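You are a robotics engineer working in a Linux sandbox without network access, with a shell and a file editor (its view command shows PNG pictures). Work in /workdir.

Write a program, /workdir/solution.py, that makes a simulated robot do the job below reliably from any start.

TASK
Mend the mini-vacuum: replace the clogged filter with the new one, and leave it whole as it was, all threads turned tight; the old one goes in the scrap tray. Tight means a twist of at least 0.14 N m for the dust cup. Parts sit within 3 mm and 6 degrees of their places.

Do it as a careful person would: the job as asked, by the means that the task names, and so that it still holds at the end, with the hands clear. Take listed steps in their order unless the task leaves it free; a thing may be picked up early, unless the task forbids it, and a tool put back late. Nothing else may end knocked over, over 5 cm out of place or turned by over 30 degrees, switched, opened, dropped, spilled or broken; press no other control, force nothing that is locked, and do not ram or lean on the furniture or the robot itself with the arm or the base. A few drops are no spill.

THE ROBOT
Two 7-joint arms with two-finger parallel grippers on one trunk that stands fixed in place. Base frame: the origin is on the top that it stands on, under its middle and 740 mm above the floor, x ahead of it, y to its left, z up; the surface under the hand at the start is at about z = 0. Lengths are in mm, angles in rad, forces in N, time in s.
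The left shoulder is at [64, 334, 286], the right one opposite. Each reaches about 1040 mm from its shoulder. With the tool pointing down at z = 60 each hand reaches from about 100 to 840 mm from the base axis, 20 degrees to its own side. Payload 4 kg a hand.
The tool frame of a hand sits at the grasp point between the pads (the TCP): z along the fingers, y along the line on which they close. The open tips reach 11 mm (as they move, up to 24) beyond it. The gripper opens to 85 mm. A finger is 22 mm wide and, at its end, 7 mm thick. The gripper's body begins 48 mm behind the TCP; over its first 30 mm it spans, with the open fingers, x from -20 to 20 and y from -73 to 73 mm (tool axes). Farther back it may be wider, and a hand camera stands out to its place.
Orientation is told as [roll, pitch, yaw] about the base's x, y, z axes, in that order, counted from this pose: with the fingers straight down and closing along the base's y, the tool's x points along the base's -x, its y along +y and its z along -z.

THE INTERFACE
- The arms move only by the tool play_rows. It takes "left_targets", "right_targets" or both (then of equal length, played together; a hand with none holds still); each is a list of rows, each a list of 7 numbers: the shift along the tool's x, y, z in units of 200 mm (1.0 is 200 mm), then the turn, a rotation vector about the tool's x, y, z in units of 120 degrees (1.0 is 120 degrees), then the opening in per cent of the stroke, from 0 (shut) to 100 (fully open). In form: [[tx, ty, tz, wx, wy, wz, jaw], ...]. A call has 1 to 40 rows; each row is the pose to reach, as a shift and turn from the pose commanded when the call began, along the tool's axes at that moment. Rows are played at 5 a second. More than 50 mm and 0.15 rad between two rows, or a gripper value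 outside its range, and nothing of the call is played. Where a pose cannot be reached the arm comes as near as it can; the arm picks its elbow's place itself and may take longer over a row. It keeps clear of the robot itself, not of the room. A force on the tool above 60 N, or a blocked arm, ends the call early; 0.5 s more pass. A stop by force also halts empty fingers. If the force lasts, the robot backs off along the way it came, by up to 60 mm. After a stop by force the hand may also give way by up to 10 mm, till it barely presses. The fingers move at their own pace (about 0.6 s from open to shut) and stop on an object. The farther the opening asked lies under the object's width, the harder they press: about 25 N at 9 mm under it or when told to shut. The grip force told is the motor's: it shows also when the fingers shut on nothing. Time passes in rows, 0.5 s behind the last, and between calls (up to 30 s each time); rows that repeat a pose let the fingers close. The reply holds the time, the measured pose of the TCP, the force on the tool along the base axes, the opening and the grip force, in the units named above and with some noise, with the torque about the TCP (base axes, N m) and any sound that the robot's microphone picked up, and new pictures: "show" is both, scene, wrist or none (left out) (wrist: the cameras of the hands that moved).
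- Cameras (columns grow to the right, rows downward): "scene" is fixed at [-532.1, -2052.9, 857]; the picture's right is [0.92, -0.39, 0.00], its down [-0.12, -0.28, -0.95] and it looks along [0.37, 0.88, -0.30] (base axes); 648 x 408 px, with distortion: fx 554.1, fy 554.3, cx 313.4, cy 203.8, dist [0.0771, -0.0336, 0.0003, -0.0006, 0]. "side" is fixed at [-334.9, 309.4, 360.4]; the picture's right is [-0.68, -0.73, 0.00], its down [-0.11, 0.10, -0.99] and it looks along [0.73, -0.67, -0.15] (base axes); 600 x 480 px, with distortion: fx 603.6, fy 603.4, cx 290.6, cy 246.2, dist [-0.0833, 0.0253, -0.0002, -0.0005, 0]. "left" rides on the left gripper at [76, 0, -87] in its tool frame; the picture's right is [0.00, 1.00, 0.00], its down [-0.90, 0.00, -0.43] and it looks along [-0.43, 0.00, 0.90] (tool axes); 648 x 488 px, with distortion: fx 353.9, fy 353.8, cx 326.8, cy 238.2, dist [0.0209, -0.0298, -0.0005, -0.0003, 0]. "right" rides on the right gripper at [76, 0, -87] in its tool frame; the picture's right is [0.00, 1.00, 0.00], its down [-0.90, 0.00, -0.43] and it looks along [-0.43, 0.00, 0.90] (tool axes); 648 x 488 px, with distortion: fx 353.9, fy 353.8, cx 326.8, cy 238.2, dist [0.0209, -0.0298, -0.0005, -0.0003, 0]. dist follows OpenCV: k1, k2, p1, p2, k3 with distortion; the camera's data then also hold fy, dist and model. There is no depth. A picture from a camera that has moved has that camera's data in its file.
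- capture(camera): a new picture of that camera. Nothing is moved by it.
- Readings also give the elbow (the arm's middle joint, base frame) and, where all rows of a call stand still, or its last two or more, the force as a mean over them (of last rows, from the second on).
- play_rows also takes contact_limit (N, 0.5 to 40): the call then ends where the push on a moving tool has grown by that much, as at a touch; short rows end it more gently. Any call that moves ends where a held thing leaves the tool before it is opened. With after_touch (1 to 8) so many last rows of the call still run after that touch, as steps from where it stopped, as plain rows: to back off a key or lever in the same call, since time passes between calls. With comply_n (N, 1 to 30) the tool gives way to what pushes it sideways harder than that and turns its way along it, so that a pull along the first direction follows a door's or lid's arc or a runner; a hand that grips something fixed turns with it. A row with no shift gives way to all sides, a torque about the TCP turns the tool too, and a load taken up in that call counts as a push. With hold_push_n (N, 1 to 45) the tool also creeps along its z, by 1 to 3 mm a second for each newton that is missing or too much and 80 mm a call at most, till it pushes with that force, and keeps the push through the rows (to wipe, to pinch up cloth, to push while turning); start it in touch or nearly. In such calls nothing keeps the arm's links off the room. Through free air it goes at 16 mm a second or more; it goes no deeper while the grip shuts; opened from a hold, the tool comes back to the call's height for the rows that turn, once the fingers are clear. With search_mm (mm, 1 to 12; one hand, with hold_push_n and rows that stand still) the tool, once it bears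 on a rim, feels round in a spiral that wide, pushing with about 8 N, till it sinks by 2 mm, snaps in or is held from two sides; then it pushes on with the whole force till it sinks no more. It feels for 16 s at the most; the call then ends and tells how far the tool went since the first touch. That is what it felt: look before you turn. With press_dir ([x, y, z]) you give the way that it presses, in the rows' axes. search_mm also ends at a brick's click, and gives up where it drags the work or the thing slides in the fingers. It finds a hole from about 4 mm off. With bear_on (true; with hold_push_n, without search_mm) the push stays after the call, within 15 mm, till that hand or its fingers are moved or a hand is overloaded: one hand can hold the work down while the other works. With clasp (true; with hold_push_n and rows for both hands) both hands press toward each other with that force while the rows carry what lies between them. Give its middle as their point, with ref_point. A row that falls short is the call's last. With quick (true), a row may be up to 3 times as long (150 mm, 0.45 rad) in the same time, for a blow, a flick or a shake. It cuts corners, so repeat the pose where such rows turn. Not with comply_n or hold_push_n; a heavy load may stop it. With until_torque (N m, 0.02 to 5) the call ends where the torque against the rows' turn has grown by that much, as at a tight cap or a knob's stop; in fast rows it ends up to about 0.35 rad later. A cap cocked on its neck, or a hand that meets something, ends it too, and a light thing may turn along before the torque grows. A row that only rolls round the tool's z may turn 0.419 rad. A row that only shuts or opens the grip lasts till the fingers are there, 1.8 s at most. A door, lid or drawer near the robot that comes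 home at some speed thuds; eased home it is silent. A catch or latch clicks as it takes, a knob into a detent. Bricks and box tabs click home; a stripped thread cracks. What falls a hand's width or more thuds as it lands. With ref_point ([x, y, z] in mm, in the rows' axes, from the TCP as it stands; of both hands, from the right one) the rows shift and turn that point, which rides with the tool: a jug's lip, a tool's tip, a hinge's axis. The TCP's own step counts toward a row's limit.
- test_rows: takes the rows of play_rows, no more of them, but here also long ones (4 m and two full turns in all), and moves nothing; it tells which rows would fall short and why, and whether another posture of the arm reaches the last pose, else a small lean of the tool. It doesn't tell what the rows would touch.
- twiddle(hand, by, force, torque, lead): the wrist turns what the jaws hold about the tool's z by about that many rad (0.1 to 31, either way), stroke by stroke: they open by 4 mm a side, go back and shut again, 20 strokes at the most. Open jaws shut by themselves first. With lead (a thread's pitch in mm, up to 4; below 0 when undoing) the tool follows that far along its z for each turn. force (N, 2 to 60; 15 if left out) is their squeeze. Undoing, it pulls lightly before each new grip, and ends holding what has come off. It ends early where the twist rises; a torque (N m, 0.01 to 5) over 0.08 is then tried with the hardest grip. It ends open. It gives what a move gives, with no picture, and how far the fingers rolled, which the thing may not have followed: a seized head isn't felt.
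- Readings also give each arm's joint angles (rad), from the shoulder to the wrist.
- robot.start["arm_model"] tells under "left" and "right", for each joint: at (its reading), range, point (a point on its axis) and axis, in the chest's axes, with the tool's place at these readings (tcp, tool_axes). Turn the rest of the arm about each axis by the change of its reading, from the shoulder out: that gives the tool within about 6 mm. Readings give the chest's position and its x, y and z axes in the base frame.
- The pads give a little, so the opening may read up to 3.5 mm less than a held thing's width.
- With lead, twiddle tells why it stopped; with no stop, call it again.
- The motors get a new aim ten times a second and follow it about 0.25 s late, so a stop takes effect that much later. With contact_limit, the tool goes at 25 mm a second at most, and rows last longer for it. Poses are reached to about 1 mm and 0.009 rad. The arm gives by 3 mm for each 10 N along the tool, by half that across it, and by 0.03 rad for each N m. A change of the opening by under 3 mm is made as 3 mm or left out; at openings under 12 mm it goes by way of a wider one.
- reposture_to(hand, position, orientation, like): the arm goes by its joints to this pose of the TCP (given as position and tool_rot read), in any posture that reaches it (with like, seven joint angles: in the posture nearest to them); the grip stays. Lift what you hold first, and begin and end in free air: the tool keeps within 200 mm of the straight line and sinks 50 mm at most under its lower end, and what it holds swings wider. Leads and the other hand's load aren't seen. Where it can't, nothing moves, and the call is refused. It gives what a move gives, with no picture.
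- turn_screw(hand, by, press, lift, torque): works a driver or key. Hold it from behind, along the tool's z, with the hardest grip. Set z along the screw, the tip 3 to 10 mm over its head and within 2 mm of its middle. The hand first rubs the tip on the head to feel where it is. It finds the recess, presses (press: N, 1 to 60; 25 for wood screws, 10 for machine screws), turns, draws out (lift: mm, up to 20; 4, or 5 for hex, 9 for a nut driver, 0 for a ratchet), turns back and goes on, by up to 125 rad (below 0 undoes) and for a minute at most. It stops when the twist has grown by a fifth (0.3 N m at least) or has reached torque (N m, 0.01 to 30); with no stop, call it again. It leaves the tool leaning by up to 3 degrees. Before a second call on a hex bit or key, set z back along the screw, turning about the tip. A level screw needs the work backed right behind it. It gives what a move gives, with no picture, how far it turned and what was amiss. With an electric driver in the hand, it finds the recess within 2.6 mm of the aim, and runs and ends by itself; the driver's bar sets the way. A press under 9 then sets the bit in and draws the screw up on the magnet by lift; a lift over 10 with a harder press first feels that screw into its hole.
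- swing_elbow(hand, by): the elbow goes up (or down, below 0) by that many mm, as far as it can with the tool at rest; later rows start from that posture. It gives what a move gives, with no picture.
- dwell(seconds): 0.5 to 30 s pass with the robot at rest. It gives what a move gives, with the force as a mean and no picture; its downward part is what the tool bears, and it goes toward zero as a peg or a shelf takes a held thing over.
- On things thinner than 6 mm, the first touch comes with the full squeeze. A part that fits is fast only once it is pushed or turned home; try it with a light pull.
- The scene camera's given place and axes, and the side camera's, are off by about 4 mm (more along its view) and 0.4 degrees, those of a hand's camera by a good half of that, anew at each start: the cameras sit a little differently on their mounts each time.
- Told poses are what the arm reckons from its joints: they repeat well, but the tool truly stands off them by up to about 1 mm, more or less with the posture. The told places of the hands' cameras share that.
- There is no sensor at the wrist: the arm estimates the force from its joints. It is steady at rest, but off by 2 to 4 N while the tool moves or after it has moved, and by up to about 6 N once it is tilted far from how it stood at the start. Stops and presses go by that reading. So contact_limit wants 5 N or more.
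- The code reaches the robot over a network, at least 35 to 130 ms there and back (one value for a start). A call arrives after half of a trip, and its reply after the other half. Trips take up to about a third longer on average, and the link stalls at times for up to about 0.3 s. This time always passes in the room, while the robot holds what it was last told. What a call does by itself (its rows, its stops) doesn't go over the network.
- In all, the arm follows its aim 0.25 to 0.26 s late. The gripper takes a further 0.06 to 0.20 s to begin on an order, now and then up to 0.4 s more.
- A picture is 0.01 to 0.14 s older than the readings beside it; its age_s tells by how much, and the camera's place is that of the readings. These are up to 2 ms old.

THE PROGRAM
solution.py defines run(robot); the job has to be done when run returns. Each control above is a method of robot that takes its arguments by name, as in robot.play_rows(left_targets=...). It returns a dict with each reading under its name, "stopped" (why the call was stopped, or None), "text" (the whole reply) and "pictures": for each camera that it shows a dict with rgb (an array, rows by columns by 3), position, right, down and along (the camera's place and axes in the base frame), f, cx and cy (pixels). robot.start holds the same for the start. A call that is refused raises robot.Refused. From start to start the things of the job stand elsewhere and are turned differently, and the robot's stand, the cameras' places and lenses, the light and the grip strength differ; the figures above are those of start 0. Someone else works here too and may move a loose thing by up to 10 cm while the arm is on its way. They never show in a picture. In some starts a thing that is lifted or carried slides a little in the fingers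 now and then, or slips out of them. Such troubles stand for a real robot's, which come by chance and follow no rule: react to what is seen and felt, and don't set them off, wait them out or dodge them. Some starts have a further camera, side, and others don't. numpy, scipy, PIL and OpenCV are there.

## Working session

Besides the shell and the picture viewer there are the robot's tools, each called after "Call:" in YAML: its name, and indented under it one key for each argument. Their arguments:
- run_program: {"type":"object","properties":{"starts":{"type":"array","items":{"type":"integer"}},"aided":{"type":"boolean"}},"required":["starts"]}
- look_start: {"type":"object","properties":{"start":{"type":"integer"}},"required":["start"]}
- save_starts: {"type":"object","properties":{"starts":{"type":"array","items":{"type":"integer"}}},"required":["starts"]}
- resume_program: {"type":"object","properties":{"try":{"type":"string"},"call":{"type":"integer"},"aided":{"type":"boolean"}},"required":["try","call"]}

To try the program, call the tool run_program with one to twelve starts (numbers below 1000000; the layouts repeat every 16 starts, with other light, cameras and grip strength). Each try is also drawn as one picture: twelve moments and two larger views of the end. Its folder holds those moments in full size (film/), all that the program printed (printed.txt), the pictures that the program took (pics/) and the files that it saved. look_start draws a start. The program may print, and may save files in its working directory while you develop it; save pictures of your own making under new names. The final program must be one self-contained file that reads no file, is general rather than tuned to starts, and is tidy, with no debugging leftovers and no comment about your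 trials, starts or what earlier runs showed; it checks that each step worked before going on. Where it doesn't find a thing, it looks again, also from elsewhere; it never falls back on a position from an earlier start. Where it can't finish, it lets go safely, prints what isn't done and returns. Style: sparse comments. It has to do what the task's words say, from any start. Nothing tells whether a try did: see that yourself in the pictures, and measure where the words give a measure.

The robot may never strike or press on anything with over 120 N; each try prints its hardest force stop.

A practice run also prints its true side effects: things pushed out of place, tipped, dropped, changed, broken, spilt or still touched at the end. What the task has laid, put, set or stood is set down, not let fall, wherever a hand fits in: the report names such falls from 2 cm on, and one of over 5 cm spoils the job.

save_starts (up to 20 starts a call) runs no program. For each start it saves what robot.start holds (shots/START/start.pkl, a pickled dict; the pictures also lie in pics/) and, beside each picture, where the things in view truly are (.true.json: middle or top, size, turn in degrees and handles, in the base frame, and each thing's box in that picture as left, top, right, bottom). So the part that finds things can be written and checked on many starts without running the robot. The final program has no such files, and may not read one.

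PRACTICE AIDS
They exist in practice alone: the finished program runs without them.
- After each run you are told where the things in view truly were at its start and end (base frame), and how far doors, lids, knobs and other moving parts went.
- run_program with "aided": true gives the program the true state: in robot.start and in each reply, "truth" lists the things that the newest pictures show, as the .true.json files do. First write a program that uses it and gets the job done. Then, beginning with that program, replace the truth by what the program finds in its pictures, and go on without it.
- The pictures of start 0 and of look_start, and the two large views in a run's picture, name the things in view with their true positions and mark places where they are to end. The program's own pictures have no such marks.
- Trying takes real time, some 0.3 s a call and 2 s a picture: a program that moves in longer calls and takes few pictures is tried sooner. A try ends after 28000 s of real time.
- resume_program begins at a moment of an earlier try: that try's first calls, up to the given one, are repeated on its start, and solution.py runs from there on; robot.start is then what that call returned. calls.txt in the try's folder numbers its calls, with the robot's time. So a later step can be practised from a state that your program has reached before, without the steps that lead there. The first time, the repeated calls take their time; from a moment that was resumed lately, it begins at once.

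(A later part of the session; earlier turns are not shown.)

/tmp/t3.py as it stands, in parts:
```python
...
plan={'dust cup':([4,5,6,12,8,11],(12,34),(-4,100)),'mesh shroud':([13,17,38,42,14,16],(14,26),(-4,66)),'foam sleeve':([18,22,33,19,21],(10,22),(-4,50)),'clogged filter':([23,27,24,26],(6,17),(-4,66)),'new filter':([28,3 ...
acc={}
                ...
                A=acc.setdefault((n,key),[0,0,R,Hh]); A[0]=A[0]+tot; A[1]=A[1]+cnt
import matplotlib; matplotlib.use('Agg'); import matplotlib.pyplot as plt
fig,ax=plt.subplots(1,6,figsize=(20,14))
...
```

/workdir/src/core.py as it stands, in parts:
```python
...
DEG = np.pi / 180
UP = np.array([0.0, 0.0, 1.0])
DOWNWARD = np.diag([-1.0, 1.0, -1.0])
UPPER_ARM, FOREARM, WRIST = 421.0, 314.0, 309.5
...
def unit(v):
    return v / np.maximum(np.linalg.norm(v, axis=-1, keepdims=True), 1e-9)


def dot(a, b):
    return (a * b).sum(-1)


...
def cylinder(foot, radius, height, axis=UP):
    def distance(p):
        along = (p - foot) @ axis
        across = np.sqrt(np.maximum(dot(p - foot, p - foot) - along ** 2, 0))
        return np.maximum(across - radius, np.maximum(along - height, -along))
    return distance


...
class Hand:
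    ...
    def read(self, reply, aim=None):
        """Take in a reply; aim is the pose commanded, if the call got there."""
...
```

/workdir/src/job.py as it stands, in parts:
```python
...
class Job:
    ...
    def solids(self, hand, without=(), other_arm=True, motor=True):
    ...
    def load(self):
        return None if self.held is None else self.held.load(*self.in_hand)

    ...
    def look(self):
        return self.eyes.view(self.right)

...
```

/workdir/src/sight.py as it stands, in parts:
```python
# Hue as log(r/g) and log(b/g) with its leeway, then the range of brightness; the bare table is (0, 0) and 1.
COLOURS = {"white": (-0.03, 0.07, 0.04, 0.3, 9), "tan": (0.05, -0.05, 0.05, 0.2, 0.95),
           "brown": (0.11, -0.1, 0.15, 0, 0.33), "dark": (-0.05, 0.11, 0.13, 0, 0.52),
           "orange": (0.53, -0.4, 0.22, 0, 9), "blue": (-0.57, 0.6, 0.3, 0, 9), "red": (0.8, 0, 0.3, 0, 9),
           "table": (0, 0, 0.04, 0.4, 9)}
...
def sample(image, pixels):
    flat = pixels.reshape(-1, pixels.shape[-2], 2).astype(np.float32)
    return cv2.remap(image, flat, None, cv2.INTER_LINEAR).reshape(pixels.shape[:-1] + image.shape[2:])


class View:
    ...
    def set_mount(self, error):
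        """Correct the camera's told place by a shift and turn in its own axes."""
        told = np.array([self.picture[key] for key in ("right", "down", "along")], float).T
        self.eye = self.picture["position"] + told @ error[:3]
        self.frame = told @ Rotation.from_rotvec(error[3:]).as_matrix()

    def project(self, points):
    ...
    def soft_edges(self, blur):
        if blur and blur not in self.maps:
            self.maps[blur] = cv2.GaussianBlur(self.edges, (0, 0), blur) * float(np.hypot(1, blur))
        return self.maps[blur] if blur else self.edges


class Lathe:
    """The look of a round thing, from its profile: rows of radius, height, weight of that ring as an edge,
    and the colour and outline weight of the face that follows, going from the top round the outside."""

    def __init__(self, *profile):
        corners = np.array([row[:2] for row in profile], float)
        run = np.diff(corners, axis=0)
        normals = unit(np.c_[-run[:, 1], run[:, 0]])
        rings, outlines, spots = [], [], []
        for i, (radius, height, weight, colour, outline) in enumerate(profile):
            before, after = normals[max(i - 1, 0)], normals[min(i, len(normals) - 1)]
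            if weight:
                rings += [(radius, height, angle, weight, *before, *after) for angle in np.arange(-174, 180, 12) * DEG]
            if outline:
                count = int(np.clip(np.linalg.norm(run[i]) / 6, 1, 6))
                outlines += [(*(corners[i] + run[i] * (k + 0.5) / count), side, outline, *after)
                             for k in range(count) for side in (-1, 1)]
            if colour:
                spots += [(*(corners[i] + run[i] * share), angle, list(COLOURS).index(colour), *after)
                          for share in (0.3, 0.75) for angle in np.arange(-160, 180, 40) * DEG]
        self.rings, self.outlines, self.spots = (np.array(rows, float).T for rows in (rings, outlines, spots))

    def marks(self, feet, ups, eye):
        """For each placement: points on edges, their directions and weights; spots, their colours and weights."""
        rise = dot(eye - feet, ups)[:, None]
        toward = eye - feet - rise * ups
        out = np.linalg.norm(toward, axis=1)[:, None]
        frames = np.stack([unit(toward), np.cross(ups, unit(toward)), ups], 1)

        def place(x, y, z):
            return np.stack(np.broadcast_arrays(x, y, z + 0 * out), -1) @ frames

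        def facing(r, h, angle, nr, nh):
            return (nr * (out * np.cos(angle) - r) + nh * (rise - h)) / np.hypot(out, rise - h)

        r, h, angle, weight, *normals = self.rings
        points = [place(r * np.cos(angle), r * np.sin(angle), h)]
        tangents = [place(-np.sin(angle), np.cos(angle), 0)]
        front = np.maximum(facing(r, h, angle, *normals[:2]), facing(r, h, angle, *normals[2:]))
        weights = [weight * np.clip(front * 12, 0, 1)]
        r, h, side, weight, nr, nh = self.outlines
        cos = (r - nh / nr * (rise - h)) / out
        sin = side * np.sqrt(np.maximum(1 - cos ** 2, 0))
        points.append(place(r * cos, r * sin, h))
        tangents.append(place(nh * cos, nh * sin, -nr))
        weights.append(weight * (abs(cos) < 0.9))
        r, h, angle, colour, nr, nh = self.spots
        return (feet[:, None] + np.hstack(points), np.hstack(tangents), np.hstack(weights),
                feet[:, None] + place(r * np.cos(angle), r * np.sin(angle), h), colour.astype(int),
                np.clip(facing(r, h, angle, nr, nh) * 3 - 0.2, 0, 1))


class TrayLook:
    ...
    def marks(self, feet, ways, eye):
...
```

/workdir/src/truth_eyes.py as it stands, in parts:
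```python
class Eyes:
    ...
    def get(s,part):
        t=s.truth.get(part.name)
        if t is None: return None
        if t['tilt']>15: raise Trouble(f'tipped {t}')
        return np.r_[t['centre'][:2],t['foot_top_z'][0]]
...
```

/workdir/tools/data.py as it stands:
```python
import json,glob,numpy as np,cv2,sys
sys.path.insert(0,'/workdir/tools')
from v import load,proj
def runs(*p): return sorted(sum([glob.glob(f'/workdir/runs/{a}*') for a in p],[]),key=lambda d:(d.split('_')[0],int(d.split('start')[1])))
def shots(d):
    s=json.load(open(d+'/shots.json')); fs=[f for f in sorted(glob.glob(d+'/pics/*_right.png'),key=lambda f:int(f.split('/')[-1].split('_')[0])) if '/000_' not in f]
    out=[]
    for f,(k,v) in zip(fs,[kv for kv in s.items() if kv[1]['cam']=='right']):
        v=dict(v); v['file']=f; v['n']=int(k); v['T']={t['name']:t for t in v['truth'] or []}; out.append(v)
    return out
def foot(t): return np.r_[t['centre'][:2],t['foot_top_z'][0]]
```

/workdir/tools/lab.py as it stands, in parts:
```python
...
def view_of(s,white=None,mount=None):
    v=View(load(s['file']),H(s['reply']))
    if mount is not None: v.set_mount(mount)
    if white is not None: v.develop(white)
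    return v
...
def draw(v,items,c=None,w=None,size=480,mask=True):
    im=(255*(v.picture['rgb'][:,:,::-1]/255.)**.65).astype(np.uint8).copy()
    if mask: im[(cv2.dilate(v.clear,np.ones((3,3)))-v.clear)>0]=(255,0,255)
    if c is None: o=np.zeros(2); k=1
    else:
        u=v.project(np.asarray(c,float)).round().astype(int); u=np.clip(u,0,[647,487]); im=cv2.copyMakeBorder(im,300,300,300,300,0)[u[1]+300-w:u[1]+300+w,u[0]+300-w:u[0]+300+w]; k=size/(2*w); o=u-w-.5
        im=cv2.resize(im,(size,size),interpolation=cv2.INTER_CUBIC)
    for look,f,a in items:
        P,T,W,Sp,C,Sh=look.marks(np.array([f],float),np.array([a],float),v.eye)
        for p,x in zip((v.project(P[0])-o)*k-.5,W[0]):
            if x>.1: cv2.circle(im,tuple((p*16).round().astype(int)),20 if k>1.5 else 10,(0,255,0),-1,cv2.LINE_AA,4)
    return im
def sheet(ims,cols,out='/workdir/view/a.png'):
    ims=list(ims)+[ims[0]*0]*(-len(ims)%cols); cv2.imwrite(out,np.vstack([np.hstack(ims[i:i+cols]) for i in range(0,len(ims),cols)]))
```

```bash
cd /workdir && python3 - <<'E'
s=open('/tmp/t3.py').read()
s=s[:s.index('import matplotlib')]+'''
pickle.dump(acc,open('/tmp/acc.pkl','wb'))
from scipy.ndimage import maximum_filter
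ims=[]
for n in plan:
    N,F=acc[n,'near'],acc[n,'far']; a,b=N[0]/(N[1]+3),F[0]/(F[1]+3)
    for key,x in(('near',a),('far',b),('both',(a+b)/2)):
        pk=np.argwhere((x==maximum_filter(x,(9,9)))&(x>.22)); pk=sorted(pk,key=lambda p:-x[tuple(p)])[:9]
        print(n,key,' '.join(f'({N[2][tuple(p)]:.1f},{N[3][tuple(p)]:.1f}):{x[tuple(p)]:.2f}' for p in pk))
    im=(np.clip(np.dstack([b,a*.5+b*.5,a])*1.6,0,1)*255).astype(np.uint8); im=cv2.resize(im,(300,1100),interpolation=cv2.INTER_LINEAR); rr,hh=plan[n][1:]
    for h in range(0,hh[1],10): cv2.putText(im,'-'+str(h),(0,int((hh[1]-h)/(hh[1]-hh[0])*1100)+4),0,.45,(0,255,0),1)
    for r in range(rr[0],rr[1],2 if n!='motor' else 6): cv2.putText(im,'|'+str(r),(int((r-rr[0])/(rr[1]-rr[0])*300),1095),0,.4,(0,255,0),1)
    ims.append(im)
cv2.imwrite('view/a.png',np.hstack(ims))
'''
open('/tmp/t3.py','w').write(s)
E
python3 /tmp/t3.py 2>&1 | tail -20
```

```text
dust cup near (28.0,77.0):0.79 (16.2,87.5):0.40 (28.2,17.8):0.31 (28.0,0.0):0.31 (22.0,51.5):0.27
dust cup far (27.8,79.2):0.30
dust cup both (28.2,77.5):0.53 (16.4,88.0):0.23
mesh shroud near (21.6,49.8):0.68 (19.6,60.2):0.62 (21.6,58.0):0.61 (21.4,-0.8):0.46 (24.8,11.8):0.44 (21.4,65.2):0.41 (21.8,8.8):0.41 (16.8,42.5):0.38 (24.4,-1.5):0.38
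mesh shroud far (20.8,59.0):0.78
mesh shroud both (21.4,58.0):0.63 (19.6,60.2):0.62
foam sleeve near (13.6,43.2):0.72 (17.6,0.0):0.71 (18.0,45.0):0.53 (18.2,12.0):0.38 (21.8,9.8):0.27 (21.8,4.5):0.26 (21.2,-2.5):0.22
foam sleeve far (17.4,44.8):0.69 (13.6,44.2):0.47 (13.0,49.2):0.33 (19.4,32.5):0.27
foam sleeve both (13.8,43.8):0.59 (17.8,44.2):0.58 (15.2,49.0):0.42 (17.8,0.8):0.39 (16.0,38.5):0.29 (10.4,34.0):0.26
clogged filter near (13.0,54.8):0.57 (12.6,7.0):0.48 (11.6,60.0):0.46 (10.6,0.5):0.40 (13.4,58.8):0.35 (15.0,61.8):0.28 (9.2,52.2):0.26
clogged filter far (12.2,59.8):0.64
clogged filter both (11.8,60.2):0.51 (13.2,58.8):0.43 (13.8,56.5):0.40
new filter near (11.6,60.0):0.61 (13.2,58.5):0.47 (13.0,54.8):0.36 (14.2,60.5):0.35 (12.6,7.2):0.31 (13.6,12.0):0.30 (10.8,0.2):0.29 (10.4,-2.8):0.25 (14.0,-0.8):0.22
new filter far (12.0,60.0):0.62
new filter both (11.8,60.0):0.60 (13.2,58.5):0.46
motor near (24.6,118.5):0.74 (22.0,128.5):0.73 (28.6,43.8):0.66 (11.2,117.2):0.59 (45.0,2.0):0.57 (28.0,119.5):0.55 (28.6,70.5):0.53 (25.0,130.5):0.50 (24.6,41.5):0.43
motor far (11.0,117.0):0.76 (22.0,118.0):0.75 (24.6,128.0):0.70 (17.8,118.5):0.56 (7.4,110.0):0.54 (22.0,129.0):0.53 (21.0,132.0):0.53 (27.4,105.0):0.39 (23.4,107.2):0.38
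motor both (11.0,117.0):0.67 (22.0,128.8):0.62 (23.6,114.8):0.56 (24.2,128.8):0.55 (20.6,120.8):0.55 (28.0,119.5):0.50 (26.0,123.2):0.49 (24.8,119.2):0.47 (19.0,116.0):0.47
```

View /workdir/view/a.png

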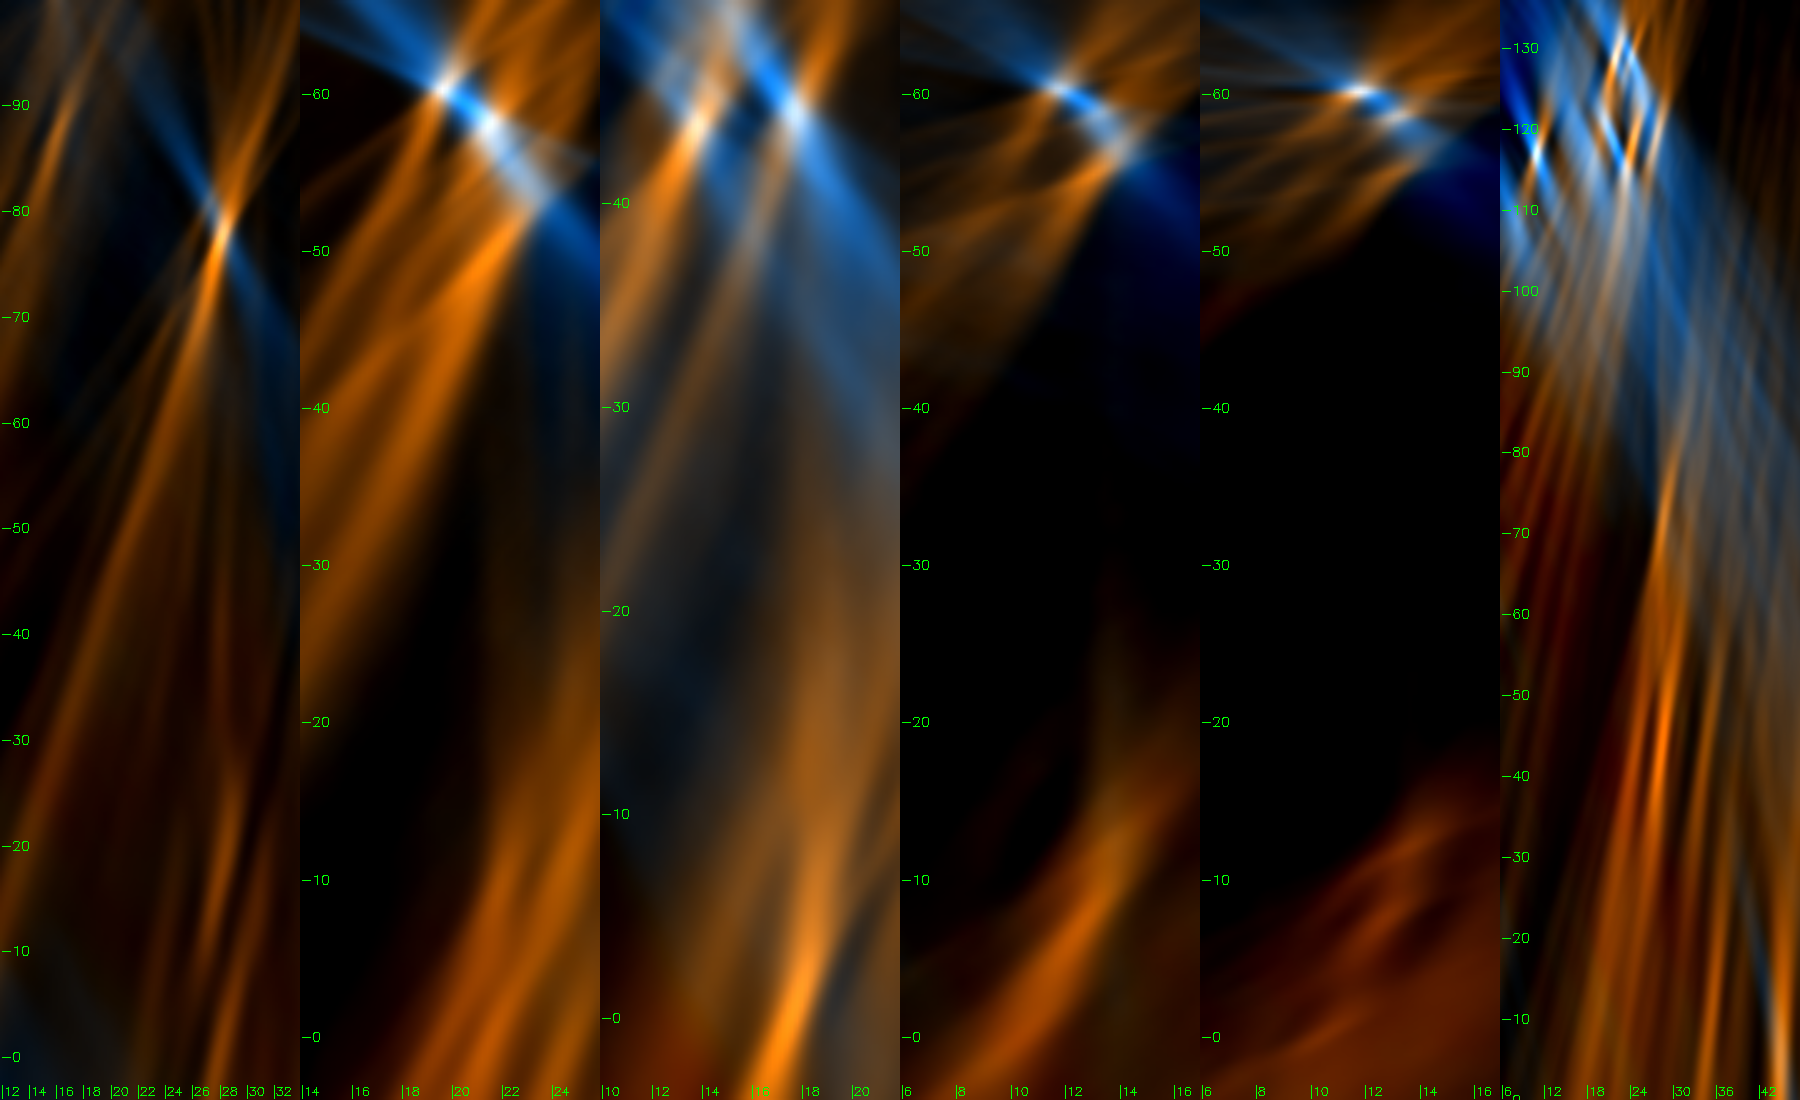

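```bash
cd /workdir
python3 - <<'E'
s=open('src/sight.py').read()
s=s[:s.index('class Lathe:')]
s=s.replace('''COLOURS = {"white": (-0.03, 0.07, 0.04, 0.3, 9), "tan"''','''COLOURS = {"white": (-0.03, 0.07, 0.04, 0.3, 9), "pale": (-0.02, 0.05, 0.045, 0.3, 9), "tan"''')
s+='''class Lathe:
    """The look of a round thing. Its profile runs from the middle of the top round the outside; each row gives
    a ring's radius, height and weight as an edge, then the colour and outline weight of the face after it."""

    def __init__(self, *profile):
        corners = np.array([row[:2] for row in profile], float)
        run = np.diff(corners, axis=0)
        normals = unit(np.c_[-run[:, 1], run[:, 0]])
        rings, outlines, patches = [], [], []
        for i, (radius, height, weight, colour, outline) in enumerate(profile):
            before, after = normals[max(i - 1, 0)], normals[min(i, len(normals) - 1)]
            if weight:
                rings += [(radius, height, angle, weight, *before, *after) for angle in np.arange(-174, 180, 12) * DEG]
            if outline:
                count = int(np.clip(np.linalg.norm(run[i]) / 6, 1, 6))
                outlines += [(*(corners[i] + run[i] * (k + 0.5) / count), side, outline, *after)
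                             for k in range(count) for side in (-1, 1)]
            if colour:
                patches += [(*(corners[i] + run[i] * share), angle, list(COLOURS).index(colour), *after)
                            for share in (0.3, 0.75) for angle in np.arange(-160, 180, 40) * DEG]
        self.rings, self.outlines, self.patches = (np.array(rows, float).T for rows in (rings, outlines, patches))

    @staticmethod
    def seen_from(feet, ups, eye):
        """The eye's place beside each placement, a map into the base frame, and how squarely faces are seen."""
        rise = dot(eye - feet, ups)[:, None]
        toward = eye - feet - rise * ups
        out = np.linalg.norm(toward, axis=1)[:, None] + 1e-6
        frames = np.stack([unit(toward), np.cross(ups, unit(toward)), ups], 1)

        def place(x, y, z):
            return np.stack(np.broadcast_arrays(x, y, z + 0 * out), -1) @ frames

        def facing(r, h, angle, nr, nh):
            return (nr * (out * np.cos(angle) - r) + nh * (rise - h)) / np.hypot(out, rise - h)

        return out, rise, place, facing

    def edges(self, feet, ups, eye):
        """For each placement: points on its edges, their directions and their weights."""
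        out, rise, place, facing = self.seen_from(feet, ups, eye)
        r, h, angle, weight, *normals = self.rings
        front = np.maximum(facing(r, h, angle, *normals[:2]), facing(r, h, angle, *normals[2:]))
        rings = (place(r * np.cos(angle), r * np.sin(angle), h), place(-np.sin(angle), np.cos(angle), 0),
                 weight * np.clip(front * 12, 0, 1))
        r, h, side, weight, nr, nh = self.outlines
        cos = (r - nh / nr * (rise - h)) / out
        sin = side * np.sqrt(np.maximum(1 - cos ** 2, 0))
        outlines = place(r * cos, r * sin, h), place(nh * cos, nh * sin, -nr), weight * (abs(cos) < 0.9)
        points, tangents, weights = (np.hstack(pair) for pair in zip(rings, outlines))
        return feet[:, None] + points, tangents, weights

    def spots(self, feet, ups, eye):
        """For each placement: points on its faces, their colours and their weights."""
        _, _, place, facing = self.seen_from(feet, ups, eye)
        r, h, angle, colour, nr, nh = self.patches
        return (feet[:, None] + place(r * np.cos(angle), r * np.sin(angle), h), colour.astype(int),
                np.clip(facing(r, h, angle, nr, nh) * 3 - 0.2, 0, 1))


class TrayLook:
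    """The rim and the inside of the scrap tray, placed by its middle and the direction of its long side."""

    def edges(self, feet, ways, eye):
        steps = np.linspace(-0.85, 0.85, 12)
        rim = np.array([(60 * s, 50 * side, 30, 1, 0, 0) for s in steps for side in (-1, 1)]
                       + [(60 * side, 50 * s, 30, 0, 1, 0) for s in steps for side in (-1, 1)])
        frames = np.stack([ways, np.cross(UP, ways), 0 * ways + UP], 1)
        return feet[:, None] + rim[:, :3] @ frames, rim[:, 3:] @ frames, np.ones((len(feet), len(rim)))

    def spots(self, feet, ways, eye):
        inside = np.array([(56 * x, 46 * y, 30) for x in np.linspace(-1, 1, 5) for y in np.linspace(-1, 1, 5)])
        frames = np.stack([ways, np.cross(UP, ways), 0 * ways + UP], 1)
        return feet[:, None] + inside @ frames, np.full(25, list(COLOURS).index("red")), np.ones((len(feet), 25))


def in_sight(view, points, pixels, screens):
    """Whether points are free of the fingers and, going by the first placement, of the screening solids."""
    seen = sample(view.clear, pixels)
    if screens:
        rays = points[0, :, None] + unit(view.eye - points[0])[:, None] * np.arange(3, 150, 4)[:, None]
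        seen *= np.min([screen(rays) for screen in screens], (0, 2)) > 0
    return seen


def edge_match(view, look, feet, ups, blur, screens):
    """How well the edges of placements agree with a picture, and the share of them that is in sight."""
    points, tangents, weights = look.edges(feet, ups, view.eye)
    pixels = view.project(points)
    dx, dy = np.moveaxis(unit(view.project(points + 0.5 * tangents) - pixels), -1, 0)
    edge = sample(view.soft_edges(blur), pixels)
    seen = weights * in_sight(view, points, pixels, screens)
    along = edge[..., 0] * (dy * dy - dx * dx) - 2 * edge[..., 1] * dx * dy
    return dot(seen, along) / (seen.sum(1) + 2), seen.sum(1) / weights.sum(1)


def colour_match(view, look, feet, ups, screens=()):
    points, colours, weights = look.spots(feet, ups, view.eye)
    pixels = view.project(points)
    seen = weights * in_sight(view, points, pixels, screens)
    agree = sum(dot(seen[:, colours == c], sample(view.colour(list(COLOURS)[c]), pixels[:, colours == c]))
                for c in set(colours))
    return agree / (seen.sum(1) + 0.5)


def best_views(scores):
    """Of several views, the worst third may have had something in the way."""
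    return np.sort(scores, 0)[-((2 * len(scores) + 2) // 3):].mean(0)


def likeness(views, look, feet, ups, blur=0, screens=()):
    """One score for each placement: 0.6 or more for a true match, under 0.4 for chance."""
    scores = []
    for view in views:
        edges, share = edge_match(view, look, feet, ups, blur, screens)
        scores.append((edges + 0.15) * (colour_match(view, look, feet, ups, screens) + 0.3) * np.minimum(share / 0.3, 1))
    return best_views(scores)


def fit(views, look, foot, up, shifts, turns=(), pivot=None, screens=()):
    """The best placement near a guess, within about these shifts and these turns round a pivot; and its score."""
    ways = np.vstack([np.c_[shifts, np.zeros((len(shifts), 3))]] + [np.r_[0, 0, 0, turn] for turn in turns])
    pivot = foot if pivot is None else pivot
    reach = np.linalg.norm(shifts, axis=1).max() * views[0].picture["f"] / np.linalg.norm(views[0].eye - foot)
    dice, count = np.random.default_rng(1), 30 * len(ways) ** 2
    best, scatter = np.zeros(len(ways)), np.eye(len(ways)) * 0.6
    while True:
        tries = best + np.vstack([0 * best, dice.normal(size=(count, len(ways)))]) @ scatter
        moves = tries @ ways
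        turned = Rotation.from_rotvec(moves[:, 3:])
        feet, ups = pivot + turned.apply(foot - pivot) + moves[:, :3], turned.apply(up)
        scores = likeness(views, look, feet, ups, 3 if reach > 18 else 1.5 if reach > 7 else 0, screens)
        order = np.argsort(0.02 * dot(tries, tries) - scores)
        if reach < 0.7:
            return feet[order[0]], ups[order[0]], scores[order[0]]
        best, elite = tries[order[0]], tries[order[:count // 12]]
        spread = 0.12 * scatter.T @ scatter + 0.6 * (elite - best).T @ (elite - best) / len(elite)
        scatter, reach = np.linalg.cholesky(spread).T, reach * 0.55


def search(views, look, feet, ups, middle=0.0):
    """The best of many placements, refined on its level; middle is where along its axis the thing turns."""
    ups = np.broadcast_to(ups, feet.shape)
    batches = np.array_split(np.arange(len(feet)), len(feet) // 4000 + 1)
    hues = np.concatenate([best_views([colour_match(view, look, feet[i], ups[i]) for view in views]) for i in batches])
    keep = np.argsort(-hues)[:4000]
    keep = keep[hues[keep] > 0.3]
    found = [(None, None, 0.0)]
    if len(keep):
        feet, ups = feet[keep], ups[keep]
        scores = likeness(views, look, feet, ups, 1.5)
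        for _ in range(8):
            best = np.argmax(scores)
            if scores[best] < 0.4 * found[-1][2] or scores[best] <= 0:
                break
            turns = [0.15 * UP] if abs(ups[best, 2]) < 0.9 else []
            found.append(fit(views, look, feet[best], ups[best], 5 * LEVEL, turns, feet[best] + middle * ups[best]))
            found.sort(key=lambda placement: placement[2])
            scores[(np.linalg.norm(feet - feet[best], axis=1) < 12) & (ups @ ups[best] > 0.9)] = 0
    return found[-1]
'''
open('src/sight.py','w').write(s)
s=open('src/core.py').read()
s=s.replace("DOWNWARD = np","LEVEL = np.eye(3)[:2]\nDOWNWARD = np")
open('src/core.py','w').write(s)
s=open('tools/lab.py').read()
s=s.replace("P,T,W,Sp,C,Sh=look.marks(","P,T,W=look.edges(")
open('tools/lab.py','w').write(s)
E
cat > /tmp/looks2.py <<'E'
def filter_look(cap,body,w): return Lathe((0,60,0,cap,0),(11.7,60,1,None,0),(13.1,58.6,.7,None,0),(13,55,.7,body,w),(13,12,.4,None,0),(13,8,.7,None,0),(10.7,8,0,None,.5),(10.7,0,.7,cap,0),(0,0,0,None,0))
LOOKS={
'dust cup':Lathe((0,131,0,None,0),(8,131,0,'dark',0),(16.2,100,0,'dark',0.5),(16.2,87.5,.3,'dark',0),(28.1,77.3,1.5,None,.3),(28.1,17,.5,None,.3),(28.1,0,.5,None,0),(25,0,.3,None,0),(0,0,0,None,0)),
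'mesh shroud':Lathe((0,60,0,'orange',0),(19.6,60,1,None,0),(21.5,58,1,'orange',1),(21.5,50,1,None,.7),(21.5,8,.5,None,0),(21.5,0,1,None,0),(19.5,0,.3,None,0),(0,0,0,None,0)),
'foam sleeve':Lathe((0,44,0,None,0),(13.7,44,1,'blue',0),(17.7,44,1,'blue',1),(17.7,0,1,'blue',0),(13.7,0,1,None,0),(0,0,0,None,0)),
'clogged filter':filter_look('tan','brown',1),
'new filter':filter_look('white','pale',.7),
'motor':Lathe((11,110,0,None,0),(11,117.6,1,None,0),(22,118,.3,None,0),(22,129,1,None,0),(24.3,129,1,None,0),(24.4,118,1,None,0),(28,118,1,'white',.5),(28,80,0,None,0)),
}
E
cat > /tmp/t4.py <<'E'
import sys,pickle; sys.path.insert(0,'tools')
from lab import *
exec(open('/tmp/looks2.py').read())
M=pickle.load(open('/tmp/M.pkl','rb'))
def grid(z,step=5):
    x,y=np.meshgrid(np.arange(40,620,step),np.arange(-600,100,step)); return np.c_[x.ravel(),y.ravel(),np.full(x.size,z)].astype(float)
for d in runs('024','025'):
    S=shots(d); w,err=M[d]; vs=[view_of(s,w) for s in S[:4]]; T={}
    for s in S[:7]: T.update(s['T'])
    t=time.time(); f,_,sc=search(vs,LOOKS['dust cup'],grid(118),UP); o=f"{d[-9:]} V {f[:2]-T['dust cup']['centre'][:2]} {sc:.2f} {time.time()-t:.1f}s"
    g=grid(118); g=g[np.hypot(*(g-f)[:,:2].T)>70]; o+=' next %.2f'%search(vs,LOOKS['dust cup'],g,UP)[2]
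    for v in vs: v.set_mount(err)
    t=time.time(); f,_,sc=search(vs,LOOKS['new filter'],grid(0,4),UP); o+=f" F {f[:2]-T['new filter']['centre'][:2]} {sc:.2f} {time.time()-t:.1f}s"
    g=grid(0,4); g=g[np.hypot(*(g-f)[:,:2].T)>25]; f2,_,s2=search(vs,LOOKS['new filter'],g,UP); o+=f" next {s2:.2f} {(f2[:2]-T['dust cup']['centre'][:2]).round()}"
    g=grid(0,12); a=np.arange(0,180,12)*DEG; t=time.time(); f,u,sc=search(vs,TrayLook(),np.repeat(g,len(a),0),np.tile(np.c_[np.cos(a),np.sin(a),0*a],(len(g),1)))
    o+=f" T {f[:2]-T['scrap tray']['centre'][:2]} {(np.degrees(np.arctan2(u[1],u[0]))-T['scrap tray']['yaw']+90)%180-90:.0f} {sc:.2f} {time.time()-t:.1f}s"
    print(o)
E
python3 /tmp/t4.py 2>&1 | tail -26
```

```text
24_start4 V [-1.35 -0.77] 0.83 1.0s next 0.21 F [-1.86 -0.44] 0.80 2.6s next 0.44 [-76. 193.] T [ 0.95 -2.11] -0 0.80 1.1s
24_start5 V [-5.56 -2.97] 0.47 1.5s next 0.22 F [-1.86 -0.03] 0.79 2.6s next 0.51 [-77. 193.] T [-3.36  0.15] -0 0.91 0.9s
24_start6 V [ 2.1  -0.08] 0.45 1.4s next 0.22 F [1.6  2.58] 0.77 2.5s next 0.42 [-75. 196.] T [0.59 1.82] 1 0.84 0.9s
24_start7 V [ 0.45 -0.95] 0.83 0.8s next 0.21 F [-0.25 -1.89] 0.74 2.8s next 0.55 [-75. 193.] T [ 1.55 -1.2 ] -1 0.82 1.2s
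24_start8 V [-0.32  0.95] 0.52 1.4s next 0.19 F [ 0.61 -1.93] 0.75 2.8s next 0.38 [-75. 192.] T [ 1.5  -2.14] 1 0.84 1.1s
24_start9 V [-2.52  1.57] 0.69 0.8s next 0.20 F [-1.28 -0.34] 0.76 2.6s next 0.40 [-76. 195.] T [-1.51 -1.52] -0 0.89 0.8s
4_start10 V [4.26 1.74] 0.48 1.3s next 0.31 F [-0.06 -0.21] 0.75 2.6s next 0.52 [-74. 196.] T [-0.45  2.95] -0 0.85 0.8s
4_start11 V [ 1.6 -1.3] 0.66 0.8s next 0.21 F [ 2.47 -0.98] 0.80 2.4s next 0.56 [-74. 191.] T [ 3.18 -0.43] -0 0.92 0.8s
4_start12 V [1.66 1.71] 0.63 0.7s next 0.20 F [1.75 0.82] 0.79 2.3s next 0.35 [-74. 195.] T [2.98 1.7 ] 0 0.84 0.8s
4_start13 V [-3.39 -3.02] 0.50 1.2s next 0.23 F [ 1.48 -0.59] 0.79 2.4s next 0.54 [-74. 193.] T [1.67 0.05] 0 0.98 0.8s
4_start14 V [2.41 0.54] 0.43 1.3s next 0.24 F [-1.77  0.3 ] 0.69 2.4s next 0.44 [-77. 193.] T [-1.63  0.74] 0 0.86 0.8s
4_start15 V [0.47 2.19] 0.65 0.7s next 0.22 F [ 0.29 -0.34] 0.79 2.3s next 0.48 [-76. 194.] T [0.83 0.69] -1 0.88 0.8s
_start116 V [ 2.16 -2.59] 0.51 1.0s next 0.21 F [-0.21 -2.47] 0.82 2.2s next 0.52 [-76. 191.] T [ 3.56 -2.46] 1 0.87 0.9s
_start117 V [-1.87 -0.54] 0.78 0.7s next 0.24 F [-2.7  -0.13] 0.85 2.2s next 0.51 [-77. 192.] T [-3.37 -1.11] -0 0.93 0.9s
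_start118 V [0.55 0.33] 0.61 1.1s next 0.22 F [ 1.81 -0.3 ] 0.79 2.6s next 0.43 [-75. 193.] T [ 1.94 -1.31] -0 0.81 0.9s
_start119 V [-0.56  0.89] 0.59 1.1s next 0.22 F [-1.02 -1.37] 0.74 2.5s next 0.45 [-76. 194.] T [ 0.02 -1.21] -1 0.79 0.9s
_start120 V [1.58 2.15] 0.63 0.7s next 0.20 F [1.12 0.55] 0.78 2.7s next 0.44 [-75. 196.] T [1.73 1.25] 1 0.91 0.9s
_start121 V [-2.2   3.16] 0.49 1.2s next 0.21 F [-1.77 -1.54] 0.81 2.4s next 0.50 [-77. 193.] T [-0.91 -1.37] -1 0.94 1.1s
_start122 V [ 0.12 -0.57] 0.80 1.1s next 0.25 F [ 0.35 -1.57] 0.88 2.2s next 0.65 [-75. 193.] T [ 1.31 -0.27] 0 0.90 0.9s
_start123 V [ 0.52 -0.04] 0.56 1.1s next 0.24 F [-1.95 -0.68] 0.80 2.1s next 0.47 [-76. 192.] T [-1.98 -1.27] 0 0.89 0.9s
_start124 V [0.08 0.69] 0.65 0.6s next 0.23 F [-2.05  0.94] 0.84 2.6s next 0.41 [-76. 196.] T [-0.84  1.05] 0 0.88 0.9s
_start125 V [-0.35 -0.1 ] 0.63 0.9s next 0.23 F [-1.15  0.89] 0.76 2.5s next 0.56 [-77. 194.] T [-0.49  2.72] 0 0.93 0.9s
_start126 V [-5.45 -1.  ] 0.48 1.3s next 0.25 F [-2.55  1.28] 0.78 2.4s next 0.46 [-77. 194.] T [-0.45  1.03] 1 0.88 0.9s
_start127 V [-0.71  0.89] 0.53 1.3s next 0.22 F [-2.56 -2.02] 0.73 2.4s next 0.43 [-76. 192.] T [-0.26 -2.28] -1 0.87 0.8s
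```

```bash
cd /workdir
cat > /tmp/t5.py <<'E'
import sys,pickle; sys.path.insert(0,'tools')
from lab import *
from collections import defaultdict
exec(open('/tmp/looks2.py').read())
M=pickle.load(open('/tmp/M.pkl','rb'))
seq=['dust cup']*13+sum([[n]*5 for n in('mesh shroud','foam sleeve','clogged filter','new filter','foam sleeve','mesh shroud','dust cup')],[])
R=defaultdict(list); bad=[]; rng=np.random.default_rng(0)
for d in runs('024','025'):
    S=shots(d); w,err=M[d]; off=None
    for i,s in enumerate(S[:48]):
        if i<7 or not s['who']: continue
        n=seq[i]; t=s['T'].get(n)
        if t is None or t['tilt']>3: continue
        v=view_of(s,w,err); f0=foot(t); t0=time.time()
        fitted=f0[2]>100
        if 'feel' in s['who']:
            x,y,z=v.tool.T; g=f0+(off if off is not None else 0)+x*rng.normal()*1.5+z*rng.normal()*2
            scr=[cylinder(np.r_[f0[:2],0],24,129)] if abs(f0[2]-115)<8 and fitted else []
            f,u,sc=fit([v],LOOKS[n],g,UP,np.array([x*4,z*6,y*1]),[y*4*DEG],v.tcp,scr)
            e=(f-f0-off); key=(n,'hand',s['who'].split('<')[1]); R[key].append([e@np.cross(y,UP),e@y,e[2],np.degrees(u@np.cross(y,UP)),((f+u*(v.tcp[2]-f[2]))-v.tcp)@y,sc,time.time()-t0])
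            if abs(e[:2]).max()>2.2 or abs(e[2])>2.5 or sc<.45: bad.append((d,i,v,LOOKS[n],f,u,sc,e))
        else:
            scr=[cylinder(np.r_[f0[:2],0],24,129)] if fitted and n!='dust cup' else []
            if fitted and n=='clogged filter' and i<23: scr.append(cylinder(np.r_[f0[:2],118],17,44))
            f,u,sc=fit([v],LOOKS[n],f0+np.r_[rng.normal(size=2)*2,0],UP,LEVEL*6,screens=scr); off=f-f0
            f3,_,s3=fit([v],LOOKS[n],f,UP,np.eye(3)*[3,3,6],screens=scr)
            R[n,'gate',fitted].append([off[0],off[1],f3[2]-f0[2],0,0,sc,time.time()-t0])
            if abs(off).max()>3.3 or sc<.45: bad.append((d,i,v,LOOKS[n],f,u,sc,off))
for k,x in sorted(R.items(),key=str):
    x=np.array(x); print(f'{str(k):44s} n{len(x):3d} mean',x[:,:5].mean(0),'sd',x[:,:5].std(0),'score',np.percentile(x[:,5],[0,50]),'t%.2f'%x[:,6].mean())
print(len(bad))
for b in bad[:16]: print(b[0][-9:],b[1],'%.2f'%b[6],b[7])
if bad: sheet([draw(b[2],[b[3:6]],b[4]+35*b[5],130,400) for b in bad[:15]],5)
E
python3 /tmp/t5.py 2>&1 | tail -50
```

```text
('clogged filter', 'gate', np.False_)        n 23 mean [-0.46 -0.2   0.76  0.    0.  ] sd [1.35 1.19 0.95 0.   0.  ] score [0.74 0.79] t0.17
('clogged filter', 'gate', np.True_)         n 23 mean [-0.4  -0.27 -0.07  0.    0.  ] sd [1.22 1.2  0.99 0.   0.  ] score [0.69 0.82] t0.19
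('clogged filter', 'hand', 'grasp')          n 23 mean [-1.25  0.05  0.43  0.87  0.11] sd [1.82 0.59 1.37 0.74 1.42] score [0.69 0.77] t0.26
('clogged filter', 'hand', 'lift')           n 23 mean [ 0.55  0.01 -0.3   0.    0.07] sd [0.89 0.51 1.41 0.28 1.27] score [0.67 0.79] t0.26
('clogged filter', 'hand', 'lower')          n 23 mean [ 0.43 -0.02 -0.11 -0.03  0.08] sd [0.85 0.59 1.28 0.3  1.22] score [0.67 0.77] t0.24
('dust cup', 'gate', np.False_)              n 44 mean [-0.29 -0.18  0.96  0.    0.  ] sd [1.16 1.14 1.36 0.   0.  ] score [0.67 0.78] t0.14
('dust cup', 'gate', np.True_)               n 43 mean [-0.44 -0.25  0.41  0.    0.  ] sd [1.28 1.19 1.62 0.   0.  ] score [0.61 0.71] t0.14
('dust cup', 'hand', 'grasp')                n 44 mean [ 0.34  0.04 -0.36 -0.3   0.2 ] sd [1.93 0.43 1.96 1.37 1.22] score [0.51 0.62] t0.19
('dust cup', 'hand', 'lift')                 n 43 mean [-0.17  0.02  0.9  -0.01 -0.07] sd [0.72 0.53 1.96 0.82 1.25] score [0.55 0.64] t0.20
('dust cup', 'hand', 'lower')                n 43 mean [-0.09  0.04  1.41 -0.56  0.21] sd [0.75 0.39 2.29 0.49 1.3 ] score [0.51 0.63] t0.19
('dust cup', 'hand', 'unscrew')              n 24 mean [-0.24 -0.05  0.02  0.56 -0.21] sd [1.64 0.53 2.58 1.56 1.09] score [0.57 0.62] t0.19
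('foam sleeve', 'gate', np.False_)           n 46 mean [-0.24 -0.12 -1.51  0.    0.  ] sd [1.21 1.29 1.43 0.   0.  ] score [0.97 1.19] t0.12
('foam sleeve', 'gate', np.True_)            n 43 mean [0.12 0.03 0.82 0.   0.  ] sd [1.23 1.2  1.1  0.   0.  ] score [0.56 0.62] t0.13
('foam sleeve', 'hand', 'grasp')             n 45 mean [ 0.74  0.07 -0.56 -0.53  0.17] sd [1.73 0.52 1.86 1.   1.47] score [0.39 0.47] t0.17
('foam sleeve', 'hand', 'lift')              n 45 mean [ 1.45  0.08 -1.19 -0.6   0.09] sd [0.88 0.64 1.43 0.37 1.45] score [0.68 0.93] t0.17
('foam sleeve', 'hand', 'lower')             n 44 mean [ 1.27  0.05 -1.15 -0.71  0.07] sd [0.81 0.57 1.43 0.5  1.44] score [0.73 0.92] t0.17
('mesh shroud', 'gate', np.False_)           n 43 mean [-0.48 -0.38 -0.31  0.    0.  ] sd [1.3  1.19 1.13 0.   0.  ] score [0.61 0.89] t0.16
('mesh shroud', 'gate', np.True_)            n 44 mean [-0.55 -0.27 -0.38  0.    0.  ] sd [1.26 1.24 1.23 0.   0.  ] score [0.6  0.98] t0.17
('mesh shroud', 'hand', 'grasp')             n 44 mean [-0.35  0.12  0.18  0.33 -0.04] sd [0.87 0.43 1.28 0.44 1.24] score [0.42 0.62] t0.25
('mesh shroud', 'hand', 'lift')              n 44 mean [-0.11  0.12  0.04  0.14 -0.07] sd [0.57 0.48 1.31 0.22 1.23] score [0.44 0.65] t0.25
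('mesh shroud', 'hand', 'lower')             n 44 mean [ 0.14  0.08  0.05  0.09 -0.17] sd [0.61 0.61 1.23 0.26 1.23] score [0.41 0.72] t0.24
('new filter', 'gate', np.False_)            n 23 mean [-0.16 -0.1  -0.05  0.    0.  ] sd [1.27 1.3  1.19 0.   0.  ] score [0.66 0.74] t0.18
('new filter', 'gate', np.True_)             n 23 mean [-0.18 -0.16  0.46  0.    0.  ] sd [1.21 1.11 1.17 0.   0.  ] score [0.8  0.92] t0.18
('new filter', 'hand', 'grasp')              n 23 mean [-0.55  0.18  0.47  0.03 -0.15] sd [1.66 0.47 1.05 1.32 1.34] score [0.26 0.66] t0.25
('new filter', 'hand', 'lift')               n 23 mean [ 0.48  0.01  0.04 -0.12 -0.25] sd [1.14 0.42 1.03 0.45 1.26] score [0.35 0.62] t0.25
('new filter', 'hand', 'lower')              n 23 mean [ 0.49  0.2   0.06 -0.14  0.17] sd [1.07 0.55 1.08 0.63 1.33] score [0.48 0.72] t0.26
143
24_start4 9 0.64 [-1.84 -0.28  3.2 ]
24_start4 11 0.63 [-0.36  0.02  4.24]
24_start4 19 0.42 [-0.06 -0.58  1.58]
24_start5 9 0.66 [ 0.57  0.14 -3.08]
24_start5 10 0.65 [ 0.71 -0.55 -2.59]
24_start5 34 0.80 [-1.02 -1.79 -2.93]
24_start5 35 0.74 [-0.66 -2.36 -3.86]
24_start5 36 0.80 [-2.08 -0.68 -3.14]
24_start5 44 0.61 [-4.44  2.29 -0.21]
24_start6 8 0.63 [ 0.06  0.65 -2.8 ]
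24_start6 9 0.59 [ 4.18 -2.34 -0.51]
24_start6 10 0.58 [-0.13 -0.73 -2.57]
24_start6 19 0.42 [ 0.35  0.47 -1.02]
24_start6 21 0.98 [-0.85  0.06 -2.84]
24_start6 25 0.74 [-0.59 -0.88 -2.97]
24_start6 30 0.61 [-1.74 -2.41 -1.73]
```

```bash
cd /workdir && sed -i 's/13.7,/13.6,/g; s/17.7,/17.55,/g; s/28.1,/28.2,/g' /tmp/looks2.py && cat > /tmp/t6.py <<'E'
import sys,pickle; sys.path.insert(0,'tools')
from lab import *
from collections import defaultdict
exec(open('/tmp/looks2.py').read())
M=pickle.load(open('/tmp/M.pkl','rb'))
R=defaultdict(list); ims=[]; rng=np.random.default_rng(0)
for d in runs('024','025'):
    S=shots(d); w,err=M[d]; ys=[]
    for i,n,tn in((31,'new filter','motor'),(36,'foam sleeve','new filter'),(41,'mesh shroud','motor'),(46,'dust cup','motor')):
        if i>=len(S) or S[i]['who']!='feel_in_hand<lower': continue
        s=S[i]; v=view_of(s,w,err); f0=foot(s['T'][n]); x,y,z=v.tool.T; X=np.cross(y,UP)
        f,u,sc=fit([v],LOOKS[n],f0+x*rng.normal()*1.5+z*rng.normal()*2,UP,np.array([x*4,z*6,y*2.5]),[y*4*DEG],v.tcp)
        ys.append(((f+u*(v.tcp[2]-f[2]))-v.tcp)@y)
        scr=[cylinder(f,{'new filter':13,'foam sleeve':19,'mesh shroud':21.5,'dust cup':28}[n],60,u)]
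        if n=='dust cup': s=S[42]; v=view_of(s,w,err); scr=[]
        g0=foot(s['T']['new filter']) if tn!='motor' else np.r_[s['T']['vacuum motor unit']['centre'][:2],0.]
        if n=='mesh shroud': scr+=[cylinder(g0+118*UP,17.5,44),cylinder(g0+118*UP,13,52)]
        if n=='dust cup': scr+=[cylinder(g0+118*UP,21.2,60)]
        if n=='foam sleeve': scr+=[cylinder(g0*[1,1,0],24,129)]
        g,_,sg=fit([v],LOOKS[tn],g0+np.r_[rng.normal(size=2),0],UP,LEVEL*4,screens=scr)
        e=(f-f0)-(g-g0); R[n].append([e@X,e@y,f[2]-f0[2],np.degrees(u@X),sc,sg])
        if abs(e[:2]).max()>1.9 or sg<.35: ims.append(draw(v,[(LOOKS[tn],g,UP)]+[(LOOKS[n],f,u)]*(n!='dust cup'),f+[0,0,-10],150,480)); print(d[-9:],n,e,sc,sg)
    if d[-1] in '147': print(d[-9:],'y in hand',np.array(ys),err[:3])
for k,x in R.items():
    x=np.array(x); print(f'{k:14s} n{len(x):3d} mean',x[:,:4].mean(0),'sd',x[:,:4].std(0),'score',np.percentile(x[:,4],[0,50]),np.percentile(x[:,5],[0,50]))
if ims: sheet(ims[:8],4)
E
python3 /tmp/t6.py 2>&1 | tail -36
```

```text
24_start4 foam sleeve [-3.07 -1.37  0.96] 0.7820960375694092 0.5005226817963843
24_start4 y in hand [ 0.39 -1.16  0.1  -0.33] [ 0.17 -1.45 -1.29]
24_start5 foam sleeve [-3.7  -1.48 -2.55] 0.8110360774492393 0.4473475264378491
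24_start6 new filter [ 4.    1.31 -1.27] 0.6703500429794058 0.35375020826588544
24_start7 y in hand [2.06 2.52 1.92 2.11] [-0.58  0.1  -0.45]
4_start11 new filter [-2.71 -1.24 -1.89] 0.7621413831154988 0.723557517758116
4_start11 foam sleeve [-3.25 -1.89 -3.84] 0.9304965985986831 0.48008479021060874
4_start11 y in hand [1.51 2.15 1.68 1.71] [ 0.02 -0.53 -3.33]
4_start12 foam sleeve [-1.6  -2.03 -2.08] 0.7725412347995922 0.6379847244541826
4_start13 foam sleeve [-3.41 -0.98 -2.07] 0.8936742300862879 0.7755846645973457
4_start14 y in hand [-0.7  -1.3  -0.57 -0.83] [ 0.66  1.81 -3.27]
_start116 dust cup [-3.66 -3.4   0.07] 0.6260758225391019 0.6509353888714287
_start117 y in hand [-1.75] [-1.15 -0.6  -0.35]
_start121 foam sleeve [-1.97 -2.38 -1.39] 0.815696399503029 0.5020293054619607
_start121 y in hand [0.43 1.47] [1.51 2.93 0.19]
_start124 y in hand [-1.73 -2.59 -1.66 -1.69] [-0.85  0.48 -1.12]
_start125 foam sleeve [-2.67 -1.42 -2.64] 0.8573399648345985 0.8141205361781834
_start126 foam sleeve [-4.04 -1.23  0.32] 0.8791177157820621 0.5570413434712945
_start127 y in hand [0.65 1.02 0.06 0.8 ] [-0.02 -1.18  1.59]
new filter     n 23 mean [ 0.36  0.22  0.07 -0.12] sd [1.29 0.48 1.08 0.61] score [0.48 0.72] [0.35 0.72]
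foam sleeve    n 21 mean [ 1.74  0.12 -0.99 -0.76] sd [1.35 0.71 1.37 0.57] score [0.74 0.81] [0.45 0.61]
mesh shroud    n 20 mean [0.45 0.16 0.03 0.01] sd [0.62 0.47 1.3  0.23] score [0.41 0.59] [0.53 0.6 ]
dust cup       n 19 mean [ 0.46  0.22  1.34 -0.67] sd [1.35 0.44 1.9  0.99] score [0.56 0.63] [0.6  0.66]
```

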